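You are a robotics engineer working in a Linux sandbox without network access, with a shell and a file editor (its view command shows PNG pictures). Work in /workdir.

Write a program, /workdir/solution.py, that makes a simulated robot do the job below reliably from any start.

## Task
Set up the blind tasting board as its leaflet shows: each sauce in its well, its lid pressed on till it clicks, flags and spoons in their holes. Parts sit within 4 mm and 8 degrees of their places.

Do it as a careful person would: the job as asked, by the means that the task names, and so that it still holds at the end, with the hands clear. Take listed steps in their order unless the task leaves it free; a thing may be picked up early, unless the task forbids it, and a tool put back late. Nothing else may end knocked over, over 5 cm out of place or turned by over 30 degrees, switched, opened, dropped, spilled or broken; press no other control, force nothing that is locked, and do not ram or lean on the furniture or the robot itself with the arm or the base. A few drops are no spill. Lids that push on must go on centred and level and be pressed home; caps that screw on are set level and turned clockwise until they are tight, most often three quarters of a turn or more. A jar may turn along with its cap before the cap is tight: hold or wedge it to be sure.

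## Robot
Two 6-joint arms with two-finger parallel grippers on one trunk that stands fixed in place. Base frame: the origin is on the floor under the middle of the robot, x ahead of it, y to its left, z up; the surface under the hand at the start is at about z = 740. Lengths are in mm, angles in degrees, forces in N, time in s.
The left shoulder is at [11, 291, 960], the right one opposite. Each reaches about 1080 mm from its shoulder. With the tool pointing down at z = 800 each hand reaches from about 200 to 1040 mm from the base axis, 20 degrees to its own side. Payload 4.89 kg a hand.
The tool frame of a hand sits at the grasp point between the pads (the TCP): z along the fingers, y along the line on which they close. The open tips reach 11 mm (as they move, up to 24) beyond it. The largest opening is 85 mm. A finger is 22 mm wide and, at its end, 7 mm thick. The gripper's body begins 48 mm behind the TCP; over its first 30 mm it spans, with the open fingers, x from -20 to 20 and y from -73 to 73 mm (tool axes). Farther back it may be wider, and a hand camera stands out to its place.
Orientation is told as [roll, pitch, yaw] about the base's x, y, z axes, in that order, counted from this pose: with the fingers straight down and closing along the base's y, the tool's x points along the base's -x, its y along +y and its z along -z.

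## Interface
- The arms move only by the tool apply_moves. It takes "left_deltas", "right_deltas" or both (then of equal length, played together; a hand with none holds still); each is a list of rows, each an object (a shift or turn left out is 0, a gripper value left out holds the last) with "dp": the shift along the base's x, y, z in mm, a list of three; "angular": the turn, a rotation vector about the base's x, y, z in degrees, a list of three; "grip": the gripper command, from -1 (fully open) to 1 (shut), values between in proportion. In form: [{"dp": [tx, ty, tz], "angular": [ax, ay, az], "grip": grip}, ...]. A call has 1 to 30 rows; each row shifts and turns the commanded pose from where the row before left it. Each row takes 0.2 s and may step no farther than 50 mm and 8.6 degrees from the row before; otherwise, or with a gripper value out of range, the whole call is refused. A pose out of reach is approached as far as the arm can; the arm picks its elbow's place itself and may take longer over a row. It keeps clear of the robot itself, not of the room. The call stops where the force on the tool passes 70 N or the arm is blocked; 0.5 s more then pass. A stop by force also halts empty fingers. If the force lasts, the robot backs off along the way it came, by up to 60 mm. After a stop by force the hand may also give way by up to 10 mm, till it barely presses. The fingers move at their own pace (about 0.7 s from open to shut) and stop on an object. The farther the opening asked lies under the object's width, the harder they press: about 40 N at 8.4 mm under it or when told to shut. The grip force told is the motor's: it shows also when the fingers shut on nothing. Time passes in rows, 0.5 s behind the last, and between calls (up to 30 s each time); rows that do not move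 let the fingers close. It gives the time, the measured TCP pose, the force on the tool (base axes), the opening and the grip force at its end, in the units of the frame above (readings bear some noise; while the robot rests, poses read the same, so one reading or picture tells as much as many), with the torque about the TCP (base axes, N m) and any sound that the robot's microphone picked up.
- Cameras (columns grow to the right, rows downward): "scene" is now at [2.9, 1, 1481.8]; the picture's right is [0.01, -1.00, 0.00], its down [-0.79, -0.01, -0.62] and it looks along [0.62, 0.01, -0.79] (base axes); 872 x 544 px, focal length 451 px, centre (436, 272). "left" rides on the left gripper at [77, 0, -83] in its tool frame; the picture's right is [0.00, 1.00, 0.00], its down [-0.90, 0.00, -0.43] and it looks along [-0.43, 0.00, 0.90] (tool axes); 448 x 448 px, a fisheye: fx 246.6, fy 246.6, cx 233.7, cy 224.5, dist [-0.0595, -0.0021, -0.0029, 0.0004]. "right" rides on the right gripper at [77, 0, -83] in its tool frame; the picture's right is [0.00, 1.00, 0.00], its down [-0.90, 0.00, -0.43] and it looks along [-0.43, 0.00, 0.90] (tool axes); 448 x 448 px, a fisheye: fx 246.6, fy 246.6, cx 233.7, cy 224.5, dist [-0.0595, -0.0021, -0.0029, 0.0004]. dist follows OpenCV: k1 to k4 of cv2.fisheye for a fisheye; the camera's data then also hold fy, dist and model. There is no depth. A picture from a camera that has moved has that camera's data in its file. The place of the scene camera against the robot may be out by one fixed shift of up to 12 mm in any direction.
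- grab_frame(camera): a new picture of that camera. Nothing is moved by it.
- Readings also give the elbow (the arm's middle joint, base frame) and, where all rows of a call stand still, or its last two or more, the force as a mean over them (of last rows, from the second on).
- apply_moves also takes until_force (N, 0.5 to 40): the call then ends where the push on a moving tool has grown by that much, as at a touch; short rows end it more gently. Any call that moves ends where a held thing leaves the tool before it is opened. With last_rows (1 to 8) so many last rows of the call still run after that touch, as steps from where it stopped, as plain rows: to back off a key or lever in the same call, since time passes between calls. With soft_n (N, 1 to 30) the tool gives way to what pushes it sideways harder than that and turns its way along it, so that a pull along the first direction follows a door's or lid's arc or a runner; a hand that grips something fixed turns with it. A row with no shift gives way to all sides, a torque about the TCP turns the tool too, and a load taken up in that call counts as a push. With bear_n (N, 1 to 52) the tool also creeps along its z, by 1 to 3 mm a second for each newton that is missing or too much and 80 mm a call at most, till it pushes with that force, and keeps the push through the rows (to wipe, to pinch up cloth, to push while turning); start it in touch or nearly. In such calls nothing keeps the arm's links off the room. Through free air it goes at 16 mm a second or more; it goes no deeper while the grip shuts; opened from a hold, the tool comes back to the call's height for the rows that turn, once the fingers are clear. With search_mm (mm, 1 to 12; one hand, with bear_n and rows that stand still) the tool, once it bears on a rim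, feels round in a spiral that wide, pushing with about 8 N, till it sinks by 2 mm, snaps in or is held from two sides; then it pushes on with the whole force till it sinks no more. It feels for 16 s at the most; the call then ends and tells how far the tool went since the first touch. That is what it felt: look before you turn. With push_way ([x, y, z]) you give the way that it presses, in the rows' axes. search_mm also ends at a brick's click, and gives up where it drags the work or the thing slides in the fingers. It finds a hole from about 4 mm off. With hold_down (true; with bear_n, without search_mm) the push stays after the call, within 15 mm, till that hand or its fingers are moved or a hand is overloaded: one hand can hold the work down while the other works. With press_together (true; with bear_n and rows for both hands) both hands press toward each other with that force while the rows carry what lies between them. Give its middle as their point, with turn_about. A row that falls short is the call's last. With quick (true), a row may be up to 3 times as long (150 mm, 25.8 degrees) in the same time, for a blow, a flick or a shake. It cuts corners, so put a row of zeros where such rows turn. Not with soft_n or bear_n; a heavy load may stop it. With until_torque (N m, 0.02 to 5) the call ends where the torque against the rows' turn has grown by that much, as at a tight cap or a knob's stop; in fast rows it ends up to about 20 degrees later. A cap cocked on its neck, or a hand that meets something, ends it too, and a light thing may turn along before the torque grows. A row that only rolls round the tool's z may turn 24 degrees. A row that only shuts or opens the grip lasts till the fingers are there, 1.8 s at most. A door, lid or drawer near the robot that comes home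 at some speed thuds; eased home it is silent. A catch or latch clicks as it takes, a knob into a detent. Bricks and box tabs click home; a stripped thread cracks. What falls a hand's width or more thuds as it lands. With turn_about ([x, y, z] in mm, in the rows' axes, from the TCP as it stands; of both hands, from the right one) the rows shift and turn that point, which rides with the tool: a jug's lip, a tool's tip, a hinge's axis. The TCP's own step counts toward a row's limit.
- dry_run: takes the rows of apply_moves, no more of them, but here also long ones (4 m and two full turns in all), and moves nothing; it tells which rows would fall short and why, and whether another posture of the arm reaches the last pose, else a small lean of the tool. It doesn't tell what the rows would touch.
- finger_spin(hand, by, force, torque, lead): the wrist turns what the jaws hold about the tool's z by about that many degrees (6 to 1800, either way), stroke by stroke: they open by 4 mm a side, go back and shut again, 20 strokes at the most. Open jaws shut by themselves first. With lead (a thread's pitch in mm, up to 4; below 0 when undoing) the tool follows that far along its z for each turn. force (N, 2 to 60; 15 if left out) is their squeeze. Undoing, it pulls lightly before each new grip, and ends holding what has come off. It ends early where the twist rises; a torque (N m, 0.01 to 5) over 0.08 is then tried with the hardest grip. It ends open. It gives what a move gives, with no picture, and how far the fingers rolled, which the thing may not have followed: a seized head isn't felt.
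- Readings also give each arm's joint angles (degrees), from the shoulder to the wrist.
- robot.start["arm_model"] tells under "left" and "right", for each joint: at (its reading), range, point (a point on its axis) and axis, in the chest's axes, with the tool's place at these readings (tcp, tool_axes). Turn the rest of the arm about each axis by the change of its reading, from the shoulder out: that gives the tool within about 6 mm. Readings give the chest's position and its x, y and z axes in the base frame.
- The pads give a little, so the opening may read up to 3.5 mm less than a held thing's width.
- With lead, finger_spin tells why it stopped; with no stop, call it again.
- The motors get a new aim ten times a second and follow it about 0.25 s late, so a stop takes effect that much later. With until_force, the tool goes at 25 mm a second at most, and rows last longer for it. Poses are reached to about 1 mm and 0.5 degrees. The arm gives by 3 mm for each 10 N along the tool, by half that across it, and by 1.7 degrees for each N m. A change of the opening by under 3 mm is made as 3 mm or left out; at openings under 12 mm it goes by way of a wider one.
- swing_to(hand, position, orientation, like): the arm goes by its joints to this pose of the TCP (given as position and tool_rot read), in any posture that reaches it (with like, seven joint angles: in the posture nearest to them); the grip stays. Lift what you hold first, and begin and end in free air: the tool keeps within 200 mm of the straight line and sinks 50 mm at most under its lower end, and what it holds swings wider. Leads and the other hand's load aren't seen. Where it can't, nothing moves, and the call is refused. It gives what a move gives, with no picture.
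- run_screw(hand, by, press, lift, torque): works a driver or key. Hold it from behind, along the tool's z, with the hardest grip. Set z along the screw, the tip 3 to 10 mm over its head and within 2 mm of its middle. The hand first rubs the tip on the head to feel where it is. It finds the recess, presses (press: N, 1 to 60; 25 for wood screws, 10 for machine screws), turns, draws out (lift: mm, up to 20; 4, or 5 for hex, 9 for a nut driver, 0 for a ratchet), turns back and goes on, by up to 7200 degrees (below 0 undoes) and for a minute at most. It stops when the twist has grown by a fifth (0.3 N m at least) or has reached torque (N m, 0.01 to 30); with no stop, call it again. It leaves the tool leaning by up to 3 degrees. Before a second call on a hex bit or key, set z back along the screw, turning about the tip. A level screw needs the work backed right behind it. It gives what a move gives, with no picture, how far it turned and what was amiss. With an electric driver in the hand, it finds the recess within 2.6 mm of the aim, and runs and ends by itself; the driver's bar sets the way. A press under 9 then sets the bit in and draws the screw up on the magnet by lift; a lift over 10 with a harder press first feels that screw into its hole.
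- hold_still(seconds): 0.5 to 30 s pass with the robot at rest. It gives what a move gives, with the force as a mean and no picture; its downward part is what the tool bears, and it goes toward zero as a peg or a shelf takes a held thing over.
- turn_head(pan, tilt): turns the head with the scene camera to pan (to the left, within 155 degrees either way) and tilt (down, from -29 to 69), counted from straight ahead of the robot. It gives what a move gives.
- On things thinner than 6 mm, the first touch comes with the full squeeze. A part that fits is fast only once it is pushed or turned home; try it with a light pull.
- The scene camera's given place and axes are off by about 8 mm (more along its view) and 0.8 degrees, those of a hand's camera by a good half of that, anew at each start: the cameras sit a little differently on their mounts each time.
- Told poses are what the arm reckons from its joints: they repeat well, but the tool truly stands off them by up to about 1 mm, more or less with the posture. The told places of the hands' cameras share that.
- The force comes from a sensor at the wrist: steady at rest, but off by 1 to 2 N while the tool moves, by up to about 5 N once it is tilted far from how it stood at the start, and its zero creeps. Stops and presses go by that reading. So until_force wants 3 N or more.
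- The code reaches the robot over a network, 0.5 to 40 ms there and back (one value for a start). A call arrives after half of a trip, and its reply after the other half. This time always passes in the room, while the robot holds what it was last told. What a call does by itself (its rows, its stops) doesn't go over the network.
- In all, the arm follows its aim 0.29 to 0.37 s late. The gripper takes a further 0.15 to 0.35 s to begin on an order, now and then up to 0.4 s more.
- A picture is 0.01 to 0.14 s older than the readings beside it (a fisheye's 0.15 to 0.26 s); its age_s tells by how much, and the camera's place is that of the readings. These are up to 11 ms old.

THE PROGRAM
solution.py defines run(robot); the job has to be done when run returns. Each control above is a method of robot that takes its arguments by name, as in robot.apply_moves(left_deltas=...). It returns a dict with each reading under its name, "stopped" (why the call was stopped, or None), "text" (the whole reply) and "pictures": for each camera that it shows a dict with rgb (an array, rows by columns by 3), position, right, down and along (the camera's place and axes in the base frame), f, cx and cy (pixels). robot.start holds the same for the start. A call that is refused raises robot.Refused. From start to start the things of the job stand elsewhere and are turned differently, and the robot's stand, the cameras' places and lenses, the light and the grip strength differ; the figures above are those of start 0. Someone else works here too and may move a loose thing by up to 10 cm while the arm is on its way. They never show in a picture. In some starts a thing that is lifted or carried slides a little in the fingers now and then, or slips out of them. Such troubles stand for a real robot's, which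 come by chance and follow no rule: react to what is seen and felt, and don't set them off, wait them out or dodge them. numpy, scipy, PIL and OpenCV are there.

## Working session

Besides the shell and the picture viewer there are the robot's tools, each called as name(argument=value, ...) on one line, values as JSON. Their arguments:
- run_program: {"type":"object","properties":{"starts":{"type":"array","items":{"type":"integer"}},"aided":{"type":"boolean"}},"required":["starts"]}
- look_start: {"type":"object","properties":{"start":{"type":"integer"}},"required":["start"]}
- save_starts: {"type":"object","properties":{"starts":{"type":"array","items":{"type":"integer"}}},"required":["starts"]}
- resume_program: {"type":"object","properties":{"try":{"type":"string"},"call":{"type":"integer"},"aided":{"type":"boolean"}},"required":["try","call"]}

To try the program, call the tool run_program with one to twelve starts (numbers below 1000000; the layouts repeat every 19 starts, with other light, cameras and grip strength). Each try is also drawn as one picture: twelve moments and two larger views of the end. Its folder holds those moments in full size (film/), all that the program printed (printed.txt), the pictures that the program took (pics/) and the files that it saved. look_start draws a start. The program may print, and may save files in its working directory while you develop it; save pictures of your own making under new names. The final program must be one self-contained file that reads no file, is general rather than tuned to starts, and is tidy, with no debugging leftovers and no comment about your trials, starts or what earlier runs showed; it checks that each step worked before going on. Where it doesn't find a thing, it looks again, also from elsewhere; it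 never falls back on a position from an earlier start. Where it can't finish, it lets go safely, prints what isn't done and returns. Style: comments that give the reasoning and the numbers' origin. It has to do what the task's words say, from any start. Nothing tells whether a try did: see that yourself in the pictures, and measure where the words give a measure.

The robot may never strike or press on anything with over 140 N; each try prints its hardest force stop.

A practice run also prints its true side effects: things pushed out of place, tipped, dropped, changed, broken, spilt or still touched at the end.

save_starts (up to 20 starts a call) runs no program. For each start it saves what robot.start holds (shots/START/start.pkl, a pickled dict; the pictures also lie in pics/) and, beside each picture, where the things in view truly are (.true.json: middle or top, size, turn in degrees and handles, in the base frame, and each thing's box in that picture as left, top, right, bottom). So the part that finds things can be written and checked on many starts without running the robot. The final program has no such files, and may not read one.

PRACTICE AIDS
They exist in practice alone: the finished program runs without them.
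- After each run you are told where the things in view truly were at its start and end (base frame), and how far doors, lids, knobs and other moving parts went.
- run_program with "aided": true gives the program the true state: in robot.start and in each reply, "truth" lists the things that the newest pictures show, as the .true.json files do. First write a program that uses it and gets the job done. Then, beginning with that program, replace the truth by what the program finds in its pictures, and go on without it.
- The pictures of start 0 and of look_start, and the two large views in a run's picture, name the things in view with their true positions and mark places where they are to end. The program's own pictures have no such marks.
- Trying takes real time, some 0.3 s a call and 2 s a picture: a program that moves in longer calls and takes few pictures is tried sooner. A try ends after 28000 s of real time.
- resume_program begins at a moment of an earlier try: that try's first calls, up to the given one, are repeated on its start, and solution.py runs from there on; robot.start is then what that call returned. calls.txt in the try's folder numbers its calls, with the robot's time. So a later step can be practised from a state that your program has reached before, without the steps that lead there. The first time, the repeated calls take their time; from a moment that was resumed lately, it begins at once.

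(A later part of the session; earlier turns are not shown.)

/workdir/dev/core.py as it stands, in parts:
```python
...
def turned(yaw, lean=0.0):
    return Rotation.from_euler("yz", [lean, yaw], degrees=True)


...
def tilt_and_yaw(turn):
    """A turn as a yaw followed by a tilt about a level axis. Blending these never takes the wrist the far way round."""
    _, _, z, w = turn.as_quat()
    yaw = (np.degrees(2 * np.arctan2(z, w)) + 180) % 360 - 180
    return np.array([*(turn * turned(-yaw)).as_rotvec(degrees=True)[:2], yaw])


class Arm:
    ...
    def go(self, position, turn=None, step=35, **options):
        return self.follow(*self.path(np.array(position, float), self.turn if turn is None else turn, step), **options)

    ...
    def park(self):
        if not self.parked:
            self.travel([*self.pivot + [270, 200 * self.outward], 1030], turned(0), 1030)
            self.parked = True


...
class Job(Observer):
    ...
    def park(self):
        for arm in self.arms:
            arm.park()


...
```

```bash
cd /workdir/dev; cat src/h_job.py src/i_run.py
```

```text
STAND_OFF = 115
FREE_SPOTS = sorted(((a, b) for a in (-135, -70, 0, 70) for b in range(-330, 271, 30)),
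                    key=lambda ab: np.hypot(3 * (ab[0] + 35), ab[1] + 30))


class Job(Observer):
    def __init__(self, robot):
        super().__init__(robot)
        self.astray = self.rescued = False
        self.tried, self.slot, self.girth = [], None, None

    def choose_grip(self, part, steepest, things=None):
        """The best grip on the part that the working arm can reach, or None."""
        arm = self.arm
        choices = [(cost + 25 * sum(map(grip.like, self.tried)), grip)
                   for cost, grip in ranked_grips(part, self.scene.solids(), steepest, things)
                   if 275 < arm.distance(grip.tcp + 240 * grip.way) < FAR_REACH + 20]
        for cost, grip in sorted(choices, key=lambda choice: choice[0])[:25]:
            above = grip.tcp + STAND_OFF * grip.way
            if arm.can_reach([at_height(above, HOVER), above, grip.tcp], grip.turn):
                note("grip", arm.side, "cost", cost, "ready", grip.ready, "passable", grip.passable, tilt_and_yaw(grip.turn), grip.held(grip.tcp).foot, len(choices))
                return grip
        return None

    def approach(self, grip):
        self.arm.grip(grip.opening)
        self.arm.travel(grip.tcp + STAND_OFF * grip.way, grip.turn, HOVER)

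    def take(self, grip):
        """Feels its way in from the stand-off and closes on the part."""
        arm, shape = self.arm, grip.part.shape
        self.astray = True
        self.tried.append(grip)
        if not arm.feel(grip.tcp, step=6):
            note("touch", (arm.position - grip.tcp) @ grip.way)
            if (arm.position - grip.tcp) @ grip.way > shape.slack + 3:
                raise Setback("the hand touched something beside it")
            arm.back_off(0.7 + tip_reach(shape.width) - tip_reach(grip.opening))
        arm.take(grip.held(arm.position), max(grip.opening - 18 - shape.width, 0) + 4.5)

    def sight_load(self, view):
        """Where the top of the held jar or lid shows, taken to be at its known height, with its radius; or None."""
        load = self.arm.load
        centre, radius, seen = fit_lid(view, load.top) if load.shape is LID else fit_mouth(view, load.top, load.name)
        note("load", centre - load.top, radius, seen)
        return (centre, radius) if seen > 0.6 else None

    def shift_load(self, top):
        arm = self.arm
        arm.held = Part(arm.held.name, arm.held.foot + arm.offset(top) - arm.held.top, arm.held.turn)

    def pick_round(self, place):
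        scene = self.scene
        part = self.whereabouts(place.name, place.foot)
        arm = self.arm_for(part.foot, place.foot)
        self.renew_backdrop(arm)
        arm.grip(part.shape.opening)
        view = self.view_from(part.foot, HOVER, scene.board.yaw)
        scene.forget(part)
        part = next((p for p in scene.note_parts(view) if p.near(part, 15)), None)
        if not part:
            raise Setback("it is no longer where it was")
        scene.forget(part)
        grip = self.choose_grip(part, 30, clutter(view, part.foot[:2]))
        if not grip:
            raise Setback("it is out of reach")
        self.approach(grip)
        view = arm.look()
        found = (lid_at if part.shape is LID else jar_at)(view, part.top)
        if not found or found[0] != part.name or np.linalg.norm(found[1] - part.top) > 4:
            raise Setback("it is no longer where it was")
        grip.shift(found[1] - part.top)
        self.take(grip)
        top, self.girth = self.sight_load(arm.look()) or (arm.load.top, None)
        self.shift_load(top)

    def pick_stick(self, place):
        scene = self.scene
        if not scene.rack_read:
            self.sight_rack()
        stick = next((p for p in scene.racked if p.name == place.name), None)
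        if not stick:
            raise Setback("it is not to be seen")
        arm = self.arm_for(stick.placed(scene.rack).foot, place.foot)
        self.renew_backdrop(arm)
        self.sight_rack()
        self.use(arm)
        grip = Grip(stick.placed(scene.rack), 0 if arm.outward < 0 else 180, 0)
        self.approach(grip)
        scene.racked.remove(stick)
        self.slot = stick
        self.take(grip)
        arm.rise(arm.position[2] + 30, step=6)
        arm.rise(arm.position[2] + 36)
        hole = Frame(*grip.part.foot[:2], scene.rack.yaw)
        shift = hole_offset(arm.look(), hole, RACK_TOP)
        note("picked", place.name, "hole", shift, arm.held.foot, arm.gap)
        if shift is not None:
            offset = grip.turn.inv().apply(at_height(hole.world(shift) - hole.xy, 0))
            arm.held = Part(place.name, arm.held.foot + [offset[0], 0, 0], arm.held.turn)

    def carry(self, xy, turn):
        """Takes the TCP over xy, no higher than the load needs to clear what stands on the way."""
        arm = self.arm
        relief, outline = Relief(self.scene.solids(), 8), arm.outline()
        path, turns = arm.path(at_height(xy, arm.position[2]), turn, 12)
        swept = [at_height(position, 0) + turn.apply(outline) for position, turn in zip(path, turns)]
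        need = np.array([max(relief.overlap(points), BOARD_TOP - points[:, 2].min()) + 7 for points in swept])
        need[0] = max(need[0], arm.position[2])
        apart = abs(np.subtract.outer(range(len(need)), range(len(need))))
        path[:, 2] = (need - 18 * (apart - 1).clip(0)).max(1)
        arm.rise(path[0, 2], step=10)
        guard = {"until_force": 12} if self.rescued else {}
        if not (arm.follow(path, turns, **guard) and arm.go(at_height(xy, need[-1]), turn, 15, **guard)):
            raise Setback("the load touched something on the way")
        arm.move(at_height(xy, need[-1]), turn)

    def insert(self, goal):
        """Brings the load to its place on the board, feels it home and lets go."""
        arm, shape = self.arm, goal.shape
        for again in (False, True):
            place = goal.placed(self.scene.board)
            turn = turned(self.scene.board.yaw - (0 if shape.round else 90 * arm.outward), arm.lean)
            self.carry(place.foot - turn.apply(arm.held.foot), turn)
            view = arm.look()
            if again or self.sight_board(view):
                break
        if shape.round and self.girth and (seen := self.sight_load(view)):
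            if np.linalg.norm(seen[0] - arm.load.top) > 2:
                self.shift_load(view.position + (seen[0] - view.position) * self.girth / seen[1])
                note("slid to", arm.held.foot)
        place = goal.placed(self.scene.board)
        home = place.foot[2] - arm.turn.apply(arm.held.foot)[2]
        arm.centre(arm.held.foot, place.foot)
        arm.lower(home - 8, step=1.5)
        note("lowered", arm.position[2] - home, "aim", arm.load.foot[:2] - place.foot[:2])
        if shape is not LID:
            for width in (5, 10):
                if arm.position[2] > home + (2.5 if width == 5 else 0.7 * (BOARD_TOP - place.foot[2])):
                    start = arm.position
                    arm.play([{}] * 3, bear_n=8, search_mm=width)
                    note("searched", arm.position - start, arm.reading[arm.side + "_force"])
                    arm.play([{}] * 2, soft_n=2)
                    arm.lower(home - 8, step=2, force=5)
            if arm.position[2] > home + 0.7 * (BOARD_TOP - place.foot[2]):
                raise Setback("it does not go into its place")
        arm.let_go()
        arm.back_off(30)

    def press_lid(self, place):
        """Presses on the lid's middle with the shut fingertips, harder step by step, till it clicks."""
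        arm = self.arm
        above = place.top + UP * (tip_reach(0) + 12)
        arm.grip(0)
        arm.move(above)
        idle = arm.lift_force
        arm.lower(above[2] - 16, step=1.5)
        note("press from", arm.position[2] - 24 - LID_ON_JAR)
        for _ in range(14):
            if arm.clicked or arm.lift_force - idle > 52:
                break
            arm.play([{"dp": [0, 0, -1.25]}] * 2)
        note("   pressed", arm.position[2] - 24 - LID_ON_JAR, arm.lift_force - idle, arm.clicked)
        arm.back_off(30)

    def finish(self, goal):
        """Checks that the part is in its place, presses a lid home, and enters it as done."""
        arm, scene = self.arm, self.scene
        if goal.shape.round:
            for again in (False, True):
                view = self.view_from(goal.placed(scene.board).foot, TABLE + 150, scene.board.yaw)
                if again or self.sight_board(view):
                    break
            place = goal.placed(scene.board)
            found = (lid_at if goal.shape is LID else jar_at)(view, place.top)
            note("seen", found and (found[0], found[1] - place.top))
            if not found or found[0] != goal.name or np.linalg.norm(found[1] - place.top) > (3 if goal.shape is JAR else 4.5):
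                return False
            if goal.shape is LID:
                self.press_lid(place)
                if not any(a.clicked for a in self.arms):
                    return False
            scene.done.append(Part(goal.name, at_height(scene.board.local(found[1]), goal.foot[2])))
        else:
            views = self.stick_stands(goal.placed(scene.board))
            if not views:
                return False
            scene.done.append(goal)
            arm.backdrop = Backdrop(arm.backdrop.board, views, scene.solids())
        return True

    def rescue(self, part, place):
        """Takes up a part that lies askew; if the grip doesn't let it go in upright, the other hand takes it over."""
        def effort(arm):
            return arm.distance(part.middle) + 10 * max(self.other(arm).distance(place.foot) - FAR_REACH, 0)

        for arm in sorted(self.arms, key=effort):
            self.use(arm)
            grip = self.choose_grip(part, 55)
            if grip:
                break
        else:
            raise Setback("it lies out of reach")
        self.approach(grip)
        self.take(grip)
        note("rescued", arm.gap, arm.held.foot)
        arm.move(arm.position + 25 * (part.axis if part.tilt < 20 else UP), step=5)
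        if grip.passable:
            self.hand_over()
        if part.shape.round or not (grip.ready or grip.passable):
            raise Setback("it has to be put down and taken anew")

    def meetings(self):
        """Ways for the other hand to take the load over, each with a cost: its grip in the holding hand's axes,
        and the turn of the holding hand at which both lean alike to their own sides."""
        giver, shape = self.arm, self.arm.held.shape
        own, fingers = KDTree(hand_points(shape.width + 14)), hand_points(max(shape.opening, 44))
        for spin in range(0, 360, 15 if shape.round else 180):
            for lean in (0, -15, 15, -30, 30):
                grip = Grip(giver.held, spin, lean, opening=max(shape.opening, 44))
                if not -0.88 < grip.way[2] < 0.5:
                    continue
                sweep = grip.tcp + grip.turn.apply(fingers) + grip.way * np.array([0, 25, 60])[:, None, None]
                room = own.query(sweep.reshape(-1, 3))[0].min()
                across, up = (v / np.linalg.norm(v) for v in ((UP - grip.way) * giver.outward, UP + grip.way))
                turn = Rotation.from_matrix([np.cross(across, up), across, up])
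                twist = max(abs(tilt_and_yaw(t)[2]) for t in (turn, turn * grip.turn))
                if room > 4 and twist < 125:
                    yield abs(lean) / 3 + max(twist - 90, 0) / 3 - min(room, 14), grip, turn

    def hand_over(self):
        giver, taker = self.arm, self.other(self.arm)
        meeting = np.array([max(self.scene.board.xy[0], 450), 0, LOOKOUT])
        for cost, grip, turn in sorted(self.meetings(), key=lambda way: way[0])[:12]:
            tcp = meeting + turn.apply(grip.tcp)
            if (giver.can_reach([meeting], turn)
                    and taker.can_reach([tcp + turn.apply(grip.way) * STAND_OFF, tcp], turn * grip.turn)):
                break
        else:
            raise Setback("the hands cannot meet")
        note("meet", cost, tilt_and_yaw(turn), tilt_and_yaw(turn * grip.turn))
        giver.rise(LOOKOUT)
        giver.move(meeting, turn)
        tcp, turn = giver.point(grip.tcp), giver.turn * grip.turn
        taker.grip(grip.opening)
        taker.move(tcp + turn.apply(UP) * STAND_OFF, turn)
        giver.play([{}])
        if not taker.feel(tcp, step=5, force=5):
            raise Setback("the hands touched")
        taker.take(grip.held(grip.tcp), 4.5)
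        note("taken over", taker.gap, taker.reading[taker.side + "_force"])
        giver.let_go()
        giver.back_off(90)
        self.use(taker)
        taker.play([{}])

    def put_down(self):
        """Sets the load down on bare table: a jar or lid upright if the grip allows, a stick as flat as it can."""
        arm, board = self.arm, self.scene.board
        outline, yaws = arm.outline(), (0, 90, -90)
        if arm.held.shape.round:
            lean = arm.lean if abs(arm.lean) < 51 else 0
        else:
            lean, yaws = np.clip(arm.lean + (-90 if arm.lean > 5 else 90), -60, 60), (90, -90)
        for margin in (35, 20, 8):
            relief = Relief(self.scene.solids(), margin)
            for ab in FREE_SPOTS:
                for turn in (turned(board.yaw + yaw, lean) for yaw in yaws):
                    points = turn.apply(outline)
                    tcp = at_height(board.world(ab) - turn.apply(arm.held.middle)[:2], TABLE - points[:, 2].min())
                    if (relief.overlap(tcp + points) < 0.1 and NEAR_REACH < arm.distance(tcp) < FAR_REACH - 60
                            and arm.can_reach([at_height(tcp, HOVER), tcp], turn)):
                        self.carry(tcp, turn)
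                        arm.lower(tcp[2] - 10, step=3)
                        note("put down", ab, margin, arm.position[2] - tcp[2])
                        arm.let_go()
                        return
        raise Setback("there is no room to put it down")

    def get_clear(self):
        """After a setback: leaves both hands empty and well over the table."""
        for arm in sorted(self.arms, key=lambda arm: bool(arm.held)):
            if arm.held:
                self.use(arm).go(arm.position + UP * 25, step=6)
                self.put_down()
            if not arm.parked:
                arm.back_off(60)
                arm.go(at_height(arm.position, max(HOVER, arm.position[2])))

    def place(self, goal):
        """Gets one part from wherever it is to its place on the board."""
        scene = self.scene
        if goal.shape is LID:
            jars = [p for p in scene.done if p.shape is JAR and np.linalg.norm((p.foot - goal.foot)[:2]) < 10]
            if not jars:
                raise Setback("its jar is not in its well")
            goal = Part("lid", at_height(jars[0].foot, goal.foot[2]))
        place = goal.placed(scene.board)
        part = self.locate(goal.name) if self.astray else None
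        if part:
            if part.shape.round and part.near(place, 7):
                self.arm_for(place.foot)
                if self.finish(goal):
                    return
            self.rescued = True
            self.rescue(part, place)
        else:
            if self.astray and self.slot:
                scene.racked.insert(0, self.slot)
            self.astray = self.rescued = False
            (self.pick_round if goal.shape.round else self.pick_stick)(place)
        self.insert(goal)
        if not self.finish(goal):
            raise Setback("it is not seen to be in its place")

    def trouble_with(self, step, *args):
        try:
            step(*args)
        except (Setback, self.robot.Refused) as setback:
            note("SETBACK", step.__name__, args and args[0].name, str(setback))
            return str(setback)
        return None

    def attempt(self, step, *args):
        """Tries a step till it works; gives the last reason if it never does."""
        self.astray, self.tried, self.slot = False, [], None
        for arm in self.arms:
            arm.clicked = False
        for _ in range(9):
            reason = self.trouble_with(step, *args)
            if not reason:
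                break
            if self.trouble_with(self.get_clear) and self.trouble_with(self.get_clear):
                self.trouble_with(self.abandon)
        return reason

    def abandon(self):
        """The last resort: lowers the load where it is till it touches, and lets go."""
        for arm in self.arms:
            if arm.held:
                arm.lower(TABLE + tip_reach(0))
                arm.let_go()
        self.get_clear()

    def park(self):
        for arm in self.arms:
            arm.park()


def run(robot):
    steps = [(f"the {sauce} jar", Part(sauce, [*ab, WELL_FLOOR])) for sauce, ab in WELLS.items()]
    steps += [(f"the lid of the {sauce} jar", Part("lid", [*ab, LID_ON_JAR - LID_HEIGHT])) for sauce, ab in WELLS.items()]
    steps += [(f"the {colour} flag", Part(colour, [*ab, HOLE_FLOOR], turned(90))) for colour, ab in FLAG_HOLES.items()]
    steps += [(f"the {row} spoon", Part("spoon", [*ab, HOLE_FLOOR], turned(90)))
              for row, ab in zip(("back", "front"), SPOON_HOLES)]
    job = Job(robot)
    if reason := job.attempt(job.get_bearings):
        print("Nothing is done:", reason)
    else:
        for what, goal in steps:
            note("=====", what)
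            if reason := job.attempt(job.place, goal):
                print(f"Not done: {what}: {reason}")
    job.attempt(job.park)
```

```bash
cd /workdir/dev; cat src/b_arm.py src/c_round.py src/x_hook.py
```

```text
NEAR_REACH, FAR_REACH = 300.0, 860.0
TOUCH = 3.5


class Setback(Exception):
    """A step did not come off and has to be tried anew."""


def tip_reach(gap):
    return 24 - 13 * (gap / 85) ** 3


@cache
def hand_points(gap):
    """Points that fill out the fingers, knuckles, body and camera, from the TCP, with the hand at yaw 0."""
    half, tip = gap / 2, -tip_reach(gap)
    boxes = [((-11, 11), (half, half + 7), (tip, tip + 6)), ((-11, 11), (half, half + 13), (tip + 6, tip + 41)),
             ((-20, 20), (half, half + 31), (tip + 41, 46)), ((-20, 20), (0, 55), (46, 58)),
             ((-20, 20), (55, 70), (58, 75)), ((-42, 42), (0, 42), (80, 140)), ((-98, -60), (0, 19), (78, 110))]
    sides = [np.stack(np.meshgrid(*(np.linspace(*span, n) for span, n in zip(spans, (6, 4, 3)))), -1) for spans in boxes]
    points = np.vstack([side.reshape(-1, 3) for side in sides])
    return np.vstack([points, points * [1, -1, 1]])


def tilt_and_yaw(turn):
    """A turn as a yaw followed by a tilt about a level axis. Blending these never takes the wrist the far way round."""
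    _, _, z, w = turn.as_quat()
    yaw = (np.degrees(2 * np.arctan2(z, w)) + 180) % 360 - 180
    return np.array([*(turn * turned(-yaw)).as_rotvec(degrees=True)[:2], yaw])


class Arm:
    def __init__(self, robot, side):
        self.robot, self.side, self.reading = robot, side, robot.start
        self.pivot = np.add(robot.start["arm_model"][side]["point"][0], robot.start["chest position"])[:2]
        self.outward = np.sign(self.pivot[1])
        self.mount, self.white = np.zeros(6), np.full(3, 200.0)
        self.calibrated = self.parked = self.clicked = False
        self.held = self.opening = self.backdrop = None

    @property
    def position(self):
        return np.array(self.reading[self.side + "_position"], float)

    @property
    def turn(self):
        return Rotation.from_euler("xyz", self.reading[self.side + "_tool_rot"], degrees=True)

    @property
    def gap(self):
        return self.reading[self.side + "_finger_gap"]

    @property
    def lift_force(self):
        return self.reading[self.side + "_force"][2]

    @property
    def load(self):
        """The held part, in the base's axes."""
        return Part(self.held.name, self.point(self.held.foot), self.turn * self.held.turn)

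    @property
    def lean(self):
        """How far the hand has to lean for the held part to be upright."""
        return -np.degrees(np.arctan2(self.held.axis[0], self.held.axis[2]))

    def outline(self):
        """Points that fill out the hand and its load, in the hand's axes."""
        return np.vstack([hand_points(self.held.shape.width), *self.held.solids()])

    def point(self, offset):
        return self.position + self.turn.apply(offset)

    def offset(self, point):
        return self.turn.inv().apply(point - self.position)

    def distance(self, xy):
        return np.linalg.norm(xy[:2] - self.pivot)

    def within_reach(self, xy):
        return self.pivot + (xy[:2] - self.pivot) * np.clip(self.distance(xy), NEAR_REACH, FAR_REACH) / self.distance(xy)

    def play(self, rows, **options):
        self.reading = self.robot.apply_moves(**{self.side + "_deltas": rows}, **options)
        self.parked = False
        self.clicked |= any(sound in str(self.reading.get("heard")) for sound in ("snap", "click"))
        if self.held and (self.gap < self.held.shape.width - 2.8 or "left the tool" in str(self.reading["stopped"])):
            self.let_go()
            raise Setback("it slipped out of the fingers")
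        return not self.reading["stopped"]

    def look(self):
        for _ in range(3):
            before = self.position
            self.play([{}])
            if np.linalg.norm(self.position - before) < 0.4:
                break
        return View(self.robot.grab_frame(camera=self.side)["pictures"][self.side], self.mount, self.white)

    def grip(self, gap):
        if gap != self.opening:
            self.opening = gap
            self.play([{"grip": float(np.clip(1 - gap / 42.6, -1, 1))}])

    def take(self, held, slack=2.5):
        self.grip(held.shape.squeeze)
        if not -2.5 < self.gap - held.shape.width < slack:
            self.grip(self.gap + 14)
            raise Setback("the fingers did not close on it")
        self.held = held

    def let_go(self):
        self.held = None
        self.grip(self.gap + 14)

    def path(self, position, turn, step):
        start, ends = self.position, [tilt_and_yaw(t) for t in (self.turn, turn)]
        n = int(max(np.linalg.norm(position - start) / step, np.linalg.norm(ends[1] - ends[0]) / 7.5)) + 1
        path, angles = np.linspace(start, position, n + 1), np.linspace(*ends, n + 1)
        out = path[:, :2] - self.pivot
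        r = np.linalg.norm(out, axis=1)
        path[:, :2] = self.pivot + out * (np.maximum(r, min(r[0], r[-1], NEAR_REACH + 30)) / r)[:, None]
        tilts, yaws = (Rotation.from_rotvec(angles * part, degrees=True) for part in (1 - UP, UP))
        return path, tilts * yaws

    def follow(self, path, turns, **options):
        spins = (turns[1:] * turns[:-1].inv()).as_rotvec(degrees=True)
        rows = [{"dp": d.tolist(), "angular": s.tolist()} for d, s in zip(np.diff(path, axis=0), spins)]
        return all(self.play(rows[k:k + 30], **options) for k in range(0, len(rows), 30))

    def go(self, position, turn=None, step=35, **options):
        return self.follow(*self.path(np.array(position, float), self.turn if turn is None else turn, step), **options)

    def move(self, position, turn=None, step=35):
        for _ in range(2):
            if not self.go(position, turn, step):
                raise Setback("the arm was stopped: " + self.reading["stopped"])
            if np.linalg.norm(self.position - position) < 4:
                return
        raise Setback("the arm fell short")

    def rise(self, z, step=35):
        if self.position[2] < z - 2:
            self.move([*self.position[:2], z], step=step)

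    def travel(self, position, turn, height):
        height = max(height, position[2])
        self.rise(height)
        self.move([*position[:2], height], turn)
        if height > position[2] + 2:
            self.move(position)

    def feel(self, position, step=4, force=TOUCH):
        """Goes straight there; False if it touches something on the way."""
        return self.go(position, step=step, until_force=force)

    def lower(self, z, step=4, force=TOUCH):
        return self.feel([*self.position[:2], z], step, force)

    def centre(self, offset, xy, tolerance=0.35):
        for _ in range(5):
            error = xy[:2] - self.point(offset)[:2]
            if np.linalg.norm(error) < tolerance:
                return
            self.go(self.position + [*error, 0])

    def can_reach(self, positions, turn):
        rows = [{"dp": d.tolist()} for d in np.diff([self.position, *positions], axis=0)]
        rows[0]["angular"] = (turn * self.turn.inv()).as_rotvec(degrees=True).tolist()
        return "fall short" not in self.robot.dry_run(**{self.side + "_deltas": rows})["text"]

    def back_off(self, distance):
        self.go(self.point(UP * distance), step=15)

    def park(self):
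        if not self.parked:
            self.travel([*self.pivot + [270, 200 * self.outward], 1030], turned(0), 1030)
            self.parked = True


JAR_HEIGHT, JAR_MOUTH, LID_HEIGHT, LID_RADIUS = 41.0, 16.6, 12.0, 23.0
SPOKES = unit(np.arange(0, 360, 7.5)).T


def pallor(rgb):
    return (rgb.min(-1) + 4) / (rgb.max(-1) + 4)


def blueness(rgb):
    return np.log(rgb[..., 2] + 10)


def around(view, centre, radii):
    """Colours on circles about a point: one row for each spoke, one column for each radius."""
    return view.sample(at_height(np.add(centre[:2], SPOKES[:, None] * np.array(radii, float)[:, None]), centre[2]))


def fit_circle(view, centre, radius, feature):
    """Fits a level circle to where the feature rises outward. Gives its middle, radius and the share of it seen."""
    circle, z = np.array([*centre[:2], radius], float), centre[2]
    for reach in (4.0, 2.5, 2.0):
        radii = circle[2] + np.arange(-reach - 1, reach + 1.1, 0.25)
        profiles = feature(around(view, [*circle[:2], z], radii))
        profiles = (np.roll(profiles, 1, 0) + 2 * profiles + np.roll(profiles, -1, 0)) / 4
        slope = np.gradient(cv2.GaussianBlur(profiles, (9, 1), 2), axis=1)[:, 4:-4].clip(1e-5)
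        weight = (slope / slope.max(1, keepdims=True)) ** 6
        edge = circle[:2] + SPOKES * (weight @ radii[4:-4] / weight.sum(1))[:, None]
        sharp = (slope.max(1) / np.median(slope.max(1))).clip(0, 1)

        def errors(c):
            return np.append((np.linalg.norm(edge - c[:2], axis=1) - c[2]) * sharp, 0.3 * (c[2] - radius))

        circle = least_squares(errors, circle, loss="cauchy", f_scale=0.5).x
    seen = np.mean((abs(errors(circle)[:-1]) < sharp) & (sharp > 0.3))
    return np.array([*circle[:2], z]), circle[2], seen


def fit_mouth(view, centre, sauce):
    return fit_circle(view, centre, JAR_MOUTH, pallor if sauce == "mayonnaise" else lambda rgb: rgb[..., 2])


def fit_lid(view, centre):
    return fit_circle(view, centre, LID_RADIUS, lambda rgb: -rgb[..., 2])


def sauce_in(view, centre):
    colours = around(view, centre, [4, 7, 10, 12]).reshape(-1, 3)
    colour = np.median(colours[pallor(colours) <= np.median(pallor(colours))], 0)
    red, green = colour[:2] - colour[2]
    if max(red, green) < 12:
        return None
    hue = green / max(red, 1)
    if pallor(colour) > 0.66:
        return "mayonnaise" if 0.65 < hue < 1.05 and colour[0] > 70 else None
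    if hue > 1.15:
        return "relish"
    if hue > 0.6:
        return "mustard"
    if hue < 0.14:
        return "ketchup"
    return "barbecue" if red < 68 else "burger sauce"


def bright_rings(view, frame, half, z, radius):
    plan = Plan(view, frame, np.add(half, 30), z, 1.5)
    r = np.hypot(*np.mgrid[-20:21, -20:21]) * plan.step - radius
    blue = blueness(plan.rgb)
    score = mean_under(blue, abs(r) < 1.6) - mean_under(blue, abs(r - 6.5) < 2)
    peaks = (score > 0.22) & (score == cv2.dilate(score, np.ones((15, 15))))
    return at_height(plan.xy[20:-20, 20:-20][peaks[20:-20, 20:-20]], z)


def jar_at(view, guess):
    """The sauce and the middle of the mouth of an open jar near this point, or None."""
    sauce = sauce_in(view, guess)
    if sauce is None:
        return None
    centre, radius, seen = fit_mouth(view, guess, sauce)
    inside, neck = pallor(around(view, centre, [12, 18])).T
    ring = np.median(neck - inside) / max(1 - np.median(inside), 0.1)
    if (seen > 0.55 and abs(radius - JAR_MOUTH) < 1.8 and sauce_in(view, centre) == sauce
            and np.median(neck) > 0.68 and ring > (0.15 if sauce == "mayonnaise" else 0.4)):
        return sauce, centre
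    return None


def lid_at(view, guess):
    if np.percentile(pallor(around(view, guess, [0, 6, 12, 17])), 10) < 0.85:
        return None
    centre, radius, seen = fit_lid(view, guess)
    top = around(view, centre, [0, 6, 12, 19])
    if seen > 0.6 and abs(radius - LID_RADIUS) < 1.5 and np.percentile(top, 5) > 0.6 * np.median(top) > 50:
        return "lid", centre
    return None


def find_parts(view, frame, half):
    """Name and top of each open jar and lid that stands on the table in this area."""
    jars = [jar_at(view, p) for p in bright_rings(view, frame, half, TABLE + JAR_HEIGHT, 18)]
    lids = [lid_at(view, p) for p in bright_rings(view, frame, half, TABLE + LID_HEIGHT, 20)]
    return ([jar for jar in jars if jar]
            + [lid for lid in lids if lid and np.mean(pallor(around(view, lid[1], [34])) < 0.72) > 0.4])


def clutter(view, xy):
    """A map about xy of all that is neither bare wood nor flat tape."""
    plan = Plan(view, Frame(*xy, 0), (130, 130), TABLE + 15, 2.0)
    rgb = cv2.GaussianBlur(plan.rgb, (0, 0), 0.8)
    hue = (rgb[..., 1] - rgb[..., 2]) / np.maximum(rgb[..., 0] - rgb[..., 2], 1)
    wood = (hue > 0.42) & (hue < 0.72) & (pallor(rgb) > 0.36) & (pallor(rgb) < 0.74)
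    dark = ((rgb.max(-1) < 75) & ~wood).astype(np.uint8)
    tape = dark - cv2.morphologyEx(dark, cv2.MORPH_OPEN, cv2.getStructuringElement(cv2.MORPH_ELLIPSE, (13, 13)))
    other = cv2.morphologyEx((~wood & (tape == 0)).astype(np.uint8), cv2.MORPH_OPEN, np.ones((3, 3)))
    return cv2.GaussianBlur(other.astype(np.float32), (0, 0), 2.5)


import pickle, sys, traceback
_LOG, _KEEP, _NOTES, _N = [], [], open('notes.txt', 'w'), [0]
np.set_printoptions(precision=2, suppress=True, linewidth=250)
def note(*a):
    print(f'[{_N[0]}]', *[round(float(x), 2) if isinstance(x, (float, np.floating)) else x for x in a], file=_NOTES, flush=True)
def _pp(p): return p and (p.name, p.foot, p.turn.as_quat())
def _vv(v): return (v.picture, v.mount_, v.white_, v.truth_)
def keep(tag, name, job, views, part, extra):
    sc = job.scene
    T = {}
    for vs in views.values():
        for v in vs:
            for t in v.truth_ or []: T[t['name'], tuple(t['centre'])] = t
    key = {'lid': 'lid', 'spoon': 'spoon'}.get(name, name)
    near = sorted((t for t in T.values() if key in t['name']), key=lambda t: np.linalg.norm(np.array(t['centre']) - (part.middle if part else 0)))
    note(tag, name, part and (part.middle, 'tilt', round(part.tilt), 'axis', part.axis), 'extra', extra if tag == 'stands' else [p.middle for p in extra],
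         'TRUTH', [(t['centre'], t['tilt'], t['yaw']) for t in near[:1 if part else 6]])
    _KEEP.append(dict(n=_N[0], tag=tag, name=name, part=_pp(part), board=(*sc.board.xy, sc.board.yaw), solids=sc.solids(), standing=sc.standing(), truth=list(T.values()),
                      arms=[dict(side=a.side, old=[_vv(v) for v in a.backdrop.views], new=[_vv(v) for v in vs], solids=a.backdrop.solids) for a, vs in views.items()]))
_look, _run, _play = Arm.look, run, Arm.play
class _Proxy:
    def __init__(s, r): s._r = r; s.start = r.start; s.Refused = r.Refused; s.truth = None
    def __getattr__(s, k):
        f = getattr(s._r, k)
        def g(**kw):
            _N[0] += 1; r = f(**kw)
            if k == 'grab_frame': s.truth = r.get('truth')
            st = r.get('stopped')
            if st and 'as much as was asked' not in st: note('STOP', st[:140])
            if r.get('heard') and 'snap' not in str(r.get('heard')): note('HEARD', r['heard'])
            return r
        return g
def _spy(self):
    v = _look(self); fr = sys._getframe(1)
    v.mount_, v.white_, v.truth_ = self.mount.copy(), self.white.copy(), self.robot.truth
    _LOG.append(dict(n=_N[0], tag=fr.f_code.co_name + '<' + fr.f_back.f_code.co_name, pic=v.picture, mount=v.mount_, white=v.white_, side=self.side,
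                     pos=self.position, rot=self.turn.as_rotvec(degrees=True), gap=self.gap, truth=self.robot.truth))
    return v
Arm.look = _spy
# forced drops: _DROP = share of the parts dropped once, by kind
_D = dict(armed=False, rows=0, rng=None)
_attempt = Job.attempt
def _att(self, step, *args):
    if args:
        kind = 'jar' if args[0].shape is JAR else 'lid' if args[0].shape is LID else 'stick'
        _D['armed'] = _D['rng'].random() < _DROP.get(kind, 0); _D['rows'] = _D['rng'].integers(1, 46 if kind == 'stick' else 32)
    return _attempt(self, step, *args)
Job.attempt = _att
def _drop(self, rows, **o):
    if self.held and _D['armed'] and not o.get('bear_n'):
        if _D['rows'] < len(rows):
            k = _D['rows']; _D['armed'] = False; sh = self.held.shape
            g = lambda gap: float(np.clip(1 - gap / 42.6, -1, 1))
            rows = [dict(r) for r in rows]; rows[k]['grip'] = g(sh.width + 9)
            self.reading = self.robot.apply_moves(**{self.side + '_deltas': rows}, **o)
            note('FORCED DROP', self.held.name, 'row', k, 'of', len(rows), 'end', self.load.foot)
            self.robot.hold_still(seconds=1); self.opening = self.gap; self.let_go()
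            raise Setback('it slipped out of the fingers')
        _D['rows'] -= len(rows)
    return _play(self, rows, **o)
Arm.play = _drop
def run(robot):
    p = _Proxy(robot); _D['rng'] = np.random.default_rng(int(abs(robot.start['left_position'][0] * 1000 + robot.start['pictures']['scene']['rgb'].sum())) + _SEED)
    try:
        _run(p)
        _LOG.append(dict(n=_N[0], tag='end', pic=robot.grab_frame(camera='scene')['pictures']['scene'], side='scene'))
    except Exception:
        note(traceback.format_exc()); raise
    finally:
        pickle.dump((_LOG, _KEEP), open('log.pkl', 'wb'))
```

```bash
cd /workdir/runs; ls | tail -8; d=$(ls -d 016*17*); echo $d; ls $d; sed -n 855,880p $d/calls.txt | cut -c1-420; cat ../dev/kv.py ../dev/kc.py
```

```text
013_start0
014_start0
015_start14
015_start15
016_start16
016_start17
016_start18
016_start19
016_start17
calls.txt
film
film.png
log.pkl
notes.txt
pics
printed.txt
solution.py
855 1231.7 s apply_moves
856 1233.5 s apply_moves
857 1235.2 s apply_moves
858 1235.6 s dry_run
859 1251.5 s apply_moves
860 1254.0 s apply_moves
861 1254.9 s apply_moves
862 1255.8 s apply_moves
863 1258.6 s apply_moves
864 1259.9 s apply_moves
865 1261.4 s apply_moves
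866 1262.7 s apply_moves
867 1264.2 s apply_moves
868 1265.3 s apply_moves
869 1266.2 s apply_moves
870 1267.1 s apply_moves
871 1268.0 s apply_moves
872 1268.8 s apply_moves
873 1269.7 s apply_moves
874 1270.6 s apply_moves
875 1271.5 s apply_moves
876 1272.4 s apply_moves
877 1273.3 s apply_moves
878 1274.2 s apply_moves
879 1275.1 s apply_moves
880 1276.0 s apply_moves
"""kv.py RUN n: change maps of a kept entry"""
import sys; from data import *
import core; from core import *
def load(run): return pickle.load(open(f'/workdir/runs/{run}/log.pkl','rb'))
def mkpart(p): return p and Part(p[0],p[1],Rotation.from_quat(p[2]))
def mkchanges(e):
    board=Frame(*e['board']); centre,half=np.round(board.world((50,-30))),np.array([270,400]); C=[];V=[]
    for a in e['arms']:
        moved=differing(a['solids'],e['solids'])
        for o,n in zip(a['old'],a['new']):
            vo,vn=View(*o[:3]),View(*n[:3]); c=Change(vo,vn,centre,half,moved,e['standing']); c.views=vo,vn; C.append(c); V.append(vn)
    return C,V
def draw(e,C,part,at=None,r=130):
    ims=[];lab=[]
    for k,c in enumerate(C):
        P=[Plan(v,Frame(*(c.corner+[270,400]),0),np.array([270,400]),BOARD_TOP,1.0).rgb for v in c.views]
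        m=np.zeros(c.cells.shape+(3,)); m[...,0]=c.cells.clip(0)*255; m[...,2]=(-c.cells).clip(0)*120; m[c.cells==0]=70
        if part:
            mask=c.covered(part.solids(),0).astype(np.uint8); edge=cv2.dilate(mask,np.ones((3,3)))-mask; m[edge>0]=(0,255,0)
        for im in (*P,m):
            if at is not None:
                i,j=c.cell_of(np.array([at]))[0].astype(int); im=np.pad(im,((300,300),(300,300),(0,0)))[i+300-r:i+300+r,j+300-r:j+300+r]
            else: im=cv2.resize(im,None,fx=.55,fy=.55,interpolation=cv2.INTER_AREA)
            ims.append(im[::-1,::-1])
    n=len(C)
    if at is None: sheet(ims,3)
    else: sheet([ims[3*k+j] for j in range(3) for k in range(n)],n)
if __name__=='__main__':
    e=[e for e in load(sys.argv[1])[1] if e['n']==int(sys.argv[2])][0]
    C,V=mkchanges(e); part=mkpart(e['part'])
    at=None if len(sys.argv)<4 else part.middle if sys.argv[3]=='p' else np.array(eval(sys.argv[3]),float)
    draw(e,C,part,at)
"""kc.py run:n ...: one row for each case, raw crops about the fitted part from the three best views"""
from kv import *
ims=[];lab=[]; cache={}
for a in sys.argv[1:]:
    run,n=a.split(':'); run=run.replace('_','_start')
    if run not in cache: cache[run]=load(run)[1]
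    e=[e for e in cache[run] if e['n']==int(n)][0]; C,V=mkchanges(e); part=mkpart(e['part'])
    order=sorted(range(len(V)),key=lambda k:np.linalg.norm(V[k].position-part.middle)+1000*(not V[k].shows(part.middle)))[:3]
    for k in order:
        v,c=V[k],C[k]; r=75; ij=c.cell_of(part.middle[None])[0]
        P=Plan(v,Frame(*(c.corner+ij),0),(r,r),BOARD_TOP,0.7).rgb.clip(0,255).astype(np.uint8)
        m=np.zeros(c.cells.shape+(3,),np.uint8); m[...,0]=c.cells.clip(0)*255; m[...,2]=(-c.cells).clip(0)*120; m[c.cells==0]=70
        mask=c.covered(part.solids(),0).astype(np.uint8); m[cv2.dilate(mask,np.ones((3,3)))-mask>0]=(0,255,0)
        i,j=ij.astype(int); m=cv2.resize(np.pad(m,((300,300),(300,300),(0,0)))[i+300-r:i+300+r,j+300-r:j+300+r],P.shape[:2])
        ims+=[P[::-1,::-1],m[::-1,::-1]]; lab+=[a+' '+e['name'],'']
sheet(ims,6,labels=lab)
```

```bash
cd /workdir/runs/016_start17; awk -F'[][]' '$2>=835 && $2<=1030' notes.txt | cut -c1-220 | head -50; cat ../../dev/src/x_reach.py
```

```text
[847] locate lid (array([433.08, 202.01, 784.38]), 'tilt', 20, 'axis', array([-0.07,  0.34,  0.94])) extra [] TRUTH [([434.0, 88.0, 793.0], 0, 0.0)]
[850] grip left cost 19.93 ready True passable False [-0.21 -5.19 87.7 ] [ -3.41  -0.   -26.46] 20
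[855] rescued 45.3 [ -4.23  -0.   -25.79]
[856] SETBACK place lid it has to be put down and taken anew
[863] put down (-70, -270) 35 6.81
[869] SETBACK place lid the arm fell short
[873] SETBACK place lid the arm fell short
[877] SETBACK place lid the arm fell short
[881] SETBACK place lid the arm fell short
[885] SETBACK place lid the arm fell short
[889] SETBACK place lid the arm fell short
[893] SETBACK place lid the arm fell short
[895] ===== the lid of the mayonnaise jar
[897] SETBACK place lid the arm fell short
[901] SETBACK place lid the arm fell short
[905] SETBACK place lid the arm fell short
[909] SETBACK place lid the arm fell short
[913] SETBACK place lid the arm fell short
[917] SETBACK place lid the arm fell short
[921] SETBACK place lid the arm fell short
[925] SETBACK place lid the arm fell short
[929] SETBACK place lid the arm fell short
[931] ===== the lid of the burger sauce jar
[933] SETBACK place lid the arm fell short
[937] SETBACK place lid the arm fell short
[941] SETBACK place lid the arm fell short
[945] SETBACK place lid the arm fell short
[949] SETBACK place lid the arm fell short
[953] SETBACK place lid the arm fell short
[957] SETBACK place lid the arm fell short
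[961] SETBACK place lid the arm fell short
[965] SETBACK place lid the arm fell short
[967] ===== the lid of the relish jar
[969] SETBACK place lid the arm fell short
[973] SETBACK place lid the arm fell short
[977] SETBACK place lid the arm fell short
[981] SETBACK place lid the arm fell short
[985] SETBACK place lid the arm fell short
[989] SETBACK place lid the arm fell short
[993] SETBACK place lid the arm fell short
[997] SETBACK place lid the arm fell short
[1001] SETBACK place lid the arm fell short
[1003] ===== the white flag
[1007] rack -25 [-0.11  0.3 ] 0.0
[1022] rack -25 [ 0.02 -0.21] -0.08
[1030] picked white hole None [ -0.05  -0.   -84.  ] 4.8


import re
def run(robot):
    np.set_printoptions(precision=2,suppress=True)
    arms={s:Arm(robot,s) for s in ('right','left')}
    arms['left'].park(); a=arms['right']
    for k,(p,y) in enumerate([([450,0,1000],0),([430,0,900],80),([500,-200,900],0),([500,-200,860],0),([400,0,900],-40),([400,-100,900],0)]):
        a.go(p,turned(y)); out=[(a.position-p).round(1)]
        for i in range(3):
            a.play([{}]); out.append((a.position-p).round(1))
        print(*out)
    for k,(p,y) in enumerate([([450,0,1000],0),([430,0,900],80),([500,-200,900],0),([500,-200,860],0),([400,0,900],-40),([400,-100,900],0)]):
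        rows=a.rows_to(np.array(p,float),turned(y),35,False); a.aim=np.array(p,float),turned(y); a.play(rows+[{}]*2); out=[(a.position-p).round(1)]
        for i in range(2):
            a.play([{}]); out.append((a.position-p).round(1))
        print('tail',*out)
    a.park()
    for side,sg in (('right',1),):
        a=arms[side]; a.go([500,-100*sg,900],turned(0),arc=True)
        for yaw in (0,90,-90):
            print(side,yaw)
            for x in (860,820,780,400,360,320,290,260,230,200):
                line=''
                for y in range(460,-461,-40):
                    d=robot.dry_run(**{side+'_deltas':[{'dp':list(np.array([x,y,900])-a.aim[0]),'angular':[0,0,yaw]},{'dp':[0,0,-136]}]})
                    t=d['text']; line+='.' if 'every row' in t else 'B' if 'body' in t else 'A' if 'other' in t and 'meet' in t else '#'
                print(x,line)
```

```bash
cd /workdir; cp solution.py dev/solution_016.py; cat dev/build.sh; python - <<'E'
import re
core=open('dev/core.py').read()
core=core[:core.index('def run(robot):')]
open('solution.py','w').write(core+'''
def note(*a): pass
def run(robot):
    np.set_printoptions(precision=1,suppress=True,linewidth=200)
    R,L=Arm(robot,'right'),Arm(robot,'left'); R.park()
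    def show(tag): print(tag,L.position,tilt_and_yaw(L.turn),L.reading['left_joint angles'],L.reading['stopped'])
    for yaw,lean in ((90,0),(-90,0),(0,0)):
        L.go([480,100,930],turned(88)); show('a')
        L.go([332,-182,930],turned(yaw,lean)); show('b')
        L.go([332,-182,900]); show('c')
        L.go([332,-182,960]); show('d')
        L.go([332,-182,1000]); show('e')
        ok=L.go([410,230,1000],turned(0)); show('f')
        if np.linalg.norm(L.position-[410,230,1000])>4: print(L.reading['text'][:900]); L.go([410,230,1000],turned(0)); show('g')
        L.go([480,100,1000],turned(0)); show('h')
''')
E
```

```text
# build.sh ['{"jar":.5}' [seed]]
cd /workdir/dev/src
cat a_head.py c_round.py d_rack.py f_parts.py b_arm.py e_scene.py g_sight.py h_job.py i_run.py > ../core.py
(cat ../core.py x_hook.py; echo "_DROP, _SEED = ${1:-{\}}, ${2:-0}") > /workdir/solution.py
python -m py_compile /workdir/solution.py && tail -1 /workdir/solution.py
```

run_program(starts=[17])

```text
start 17: the program ran to its end; ended at 50 s after 23 calls; force stops 0; side effects: none; picture: runs/017_start17/film.png
truly, at the start (base frame, mm): barbecue sauce sample middle [265.0, 64.0, 760.0], turned 22.0 degrees; pink flag middle [507.0, 143.0, 786.0], turned -90.0 degrees; mustard sample middle [636.0, -303.0, 760.0], turned 159.0 degrees; blue flag middle [504.0, 275.0, 786.0], turned -90.0 degrees; ketchup sample middle [282.0, -54.0, 760.0], turned -139.0 degrees; white flag middle [505.0, 51.0, 786.0], turned -90.0 degrees; relish sample middle [386.0, -231.0, 760.0], turned 76.0 degrees; purple flag middle [508.0, 227.0, 786.0], turned -90.0 degrees; burger sauce sample middle [282.0, -216.0, 760.0], turned 125.0 degrees; black flag middle [505.0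, 95.0, 786.0], turned -90.0 degrees; mayonnaise sample middle [526.0, -227.0, 760.0], turned -13.0 degrees; teal flag middle [505.0, 183.0, 786.0], turned -90.0 degrees; tasting spoon middle [505.0, 9.0, 798.0], turned -90.0 degrees; tasting spoon middle [505.0, -35.0, 798.0], turned -90.0 degrees; sample lid middle [268.0, 216.0, 746.0], turned 45.0 degrees; sample lid middle [331.0, 329.0, 746.0], turned 85.0 degrees
truly, at the end (base frame, mm): barbecue sauce sample middle [265.0, 64.0, 760.0], turned 22.0 degrees; pink flag middle [507.0, 143.0, 786.0], turned -90.0 degrees; mustard sample middle [636.0, -303.0, 760.0], turned 159.0 degrees; blue flag middle [504.0, 275.0, 786.0], turned -90.0 degrees; ketchup sample middle [282.0, -54.0, 760.0], turned -139.0 degrees; white flag middle [505.0, 51.0, 786.0], turned -90.0 degrees; relish sample middle [386.0, -231.0, 760.0], turned 76.0 degrees; purple flag middle [508.0, 227.0, 786.0], turned -90.0 degrees; burger sauce sample middle [282.0, -216.0, 760.0], turned 125.0 degrees; black flag middle [505.0, 95.0, 786.0], turned -90.0 degrees; mayonnaise sample middle [526.0, -227.0, 760.0], turned -13.0 degrees; teal flag middle [505.0, 183.0, 786.0], turned -90.0 degrees; tasting spoon middle [505.0, 9.0, 798.0], turned -90.0 degrees; tasting spoon middle [505.0, -35.0, 798.0], turned -90.0 degrees; sample lid middle [268.0, 216.0, 746.0], turned 45.0 degrees; sample lid middle [331.0, 329.0, 746.0], turned 85.0 degrees
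a [480.1 100.3 929.9] [ 0.1  0.2 88.3] [22.6, 10.5, 0.0, 111.1, 121.4, 90.0, 110.8] None
b [ 331.3 -182.2  929.9] [-0.1 -0.2 89.7] [54.1, 26.8, 0.0, 88.5, 115.5, 90.1, 143.8] None
c [ 332.4 -181.4  899.7] [-0.1 -0.2 89.7] [54.0, 28.6, 0.0, 90.7, 119.5, 90.1, 143.7] None
d [ 332.  -181.8  960. ] [-0.2 -0.2 89.7] [54.0, 25.2, 0.0, 86.2, 111.7, 90.1, 143.7] None
e [ 332.2 -182.2 1000.4] [-0.2 -0.2 89.7] [54.0, 23.4, 0.0, 82.6, 106.2, 90.1, 143.7] None
f [ 409.6  230.1 1000. ] [-0.2 -0.1 -0.2] [8.7, -13.0, 0.0, 122.7, 109.9, 89.8, 8.5] None
h [480.6  99.4 999.9] [ 0.1 -0.2 -0.1] [22.7, 6.1, 0.0, 104.9, 111.2, 90.2, 22.7] None
a [479.8 101.  930.4] [-0.1  0.2 88.4] [22.4, 10.4, 0.0, 111.3, 121.5, 89.8, 110.8] None
b [ 330.7 -182.3  930.3] [  0.2  -0.  -90.2] [54.1, 26.9, 0.0, 88.2, 115.0, 90.1, -36.1] None
c [ 331.6 -182.3  900.4] [  0.2   0.1 -90.1] [54.0, 28.8, 0.0, 90.2, 118.8, 90.0, -36.1] None
d [ 332.7 -181.8  960.1] [  0.1  -0.  -90.1] [53.9, 25.4, 0.0, 85.9, 111.1, 90.0, -36.2] None
e [ 332.  -182.1  999.1] [  0.1  -0.  -90.1] [54.0, 23.6, 0.0, 82.3, 105.9, 90.1, -36.1] None
f [ 409.8  230.7 1000.7] [-0.2  0.2  0.2] [8.6, -12.8, 0.0, 122.4, 109.4, 89.7, 8.8] None
h [ 479.7   99.3 1001. ] [-0.  -0.2 -0.3] [22.7, 5.9, 0.0, 105.0, 111.2, 90.1, 22.4] None
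a [479.6 101.4 929.7] [ 0.1  0.4 88. ] [22.5, 10.5, 0.0, 111.1, 121.2, 90.0, 110.4] None
b [ 331.6 -182.8  929.5] [-0.   0.1  0.2] [54.0, 27.0, 0.0, 88.2, 115.1, 89.9, 54.2] None
c [ 332.4 -181.3  900.6] [-0.1  0.2  0.3] [53.9, 28.6, 0.0, 90.4, 119.1, 89.8, 54.2] None
d [ 332.4 -181.9  959.8] [-0.2  0.1  0.3] [53.9, 25.3, 0.0, 86.0, 111.4, 89.8, 54.2] None
e [ 331.4 -182.2 1000.1] [-0.1  0.1  0.3] [54.0, 23.5, 0.0, 82.4, 106.0, 89.8, 54.3] None
f [ 410.1  230.8 1000. ] [-0.2 -0.2 -0.2] [8.6, -12.9, 0.0, 122.7, 110.0, 89.8, 8.4] None
h [480.7  98.8 999.7] [ 0.1  0.3 -0.2] [22.7, 6.3, 0.0, 104.6, 110.7, 90.0, 22.4] None
```

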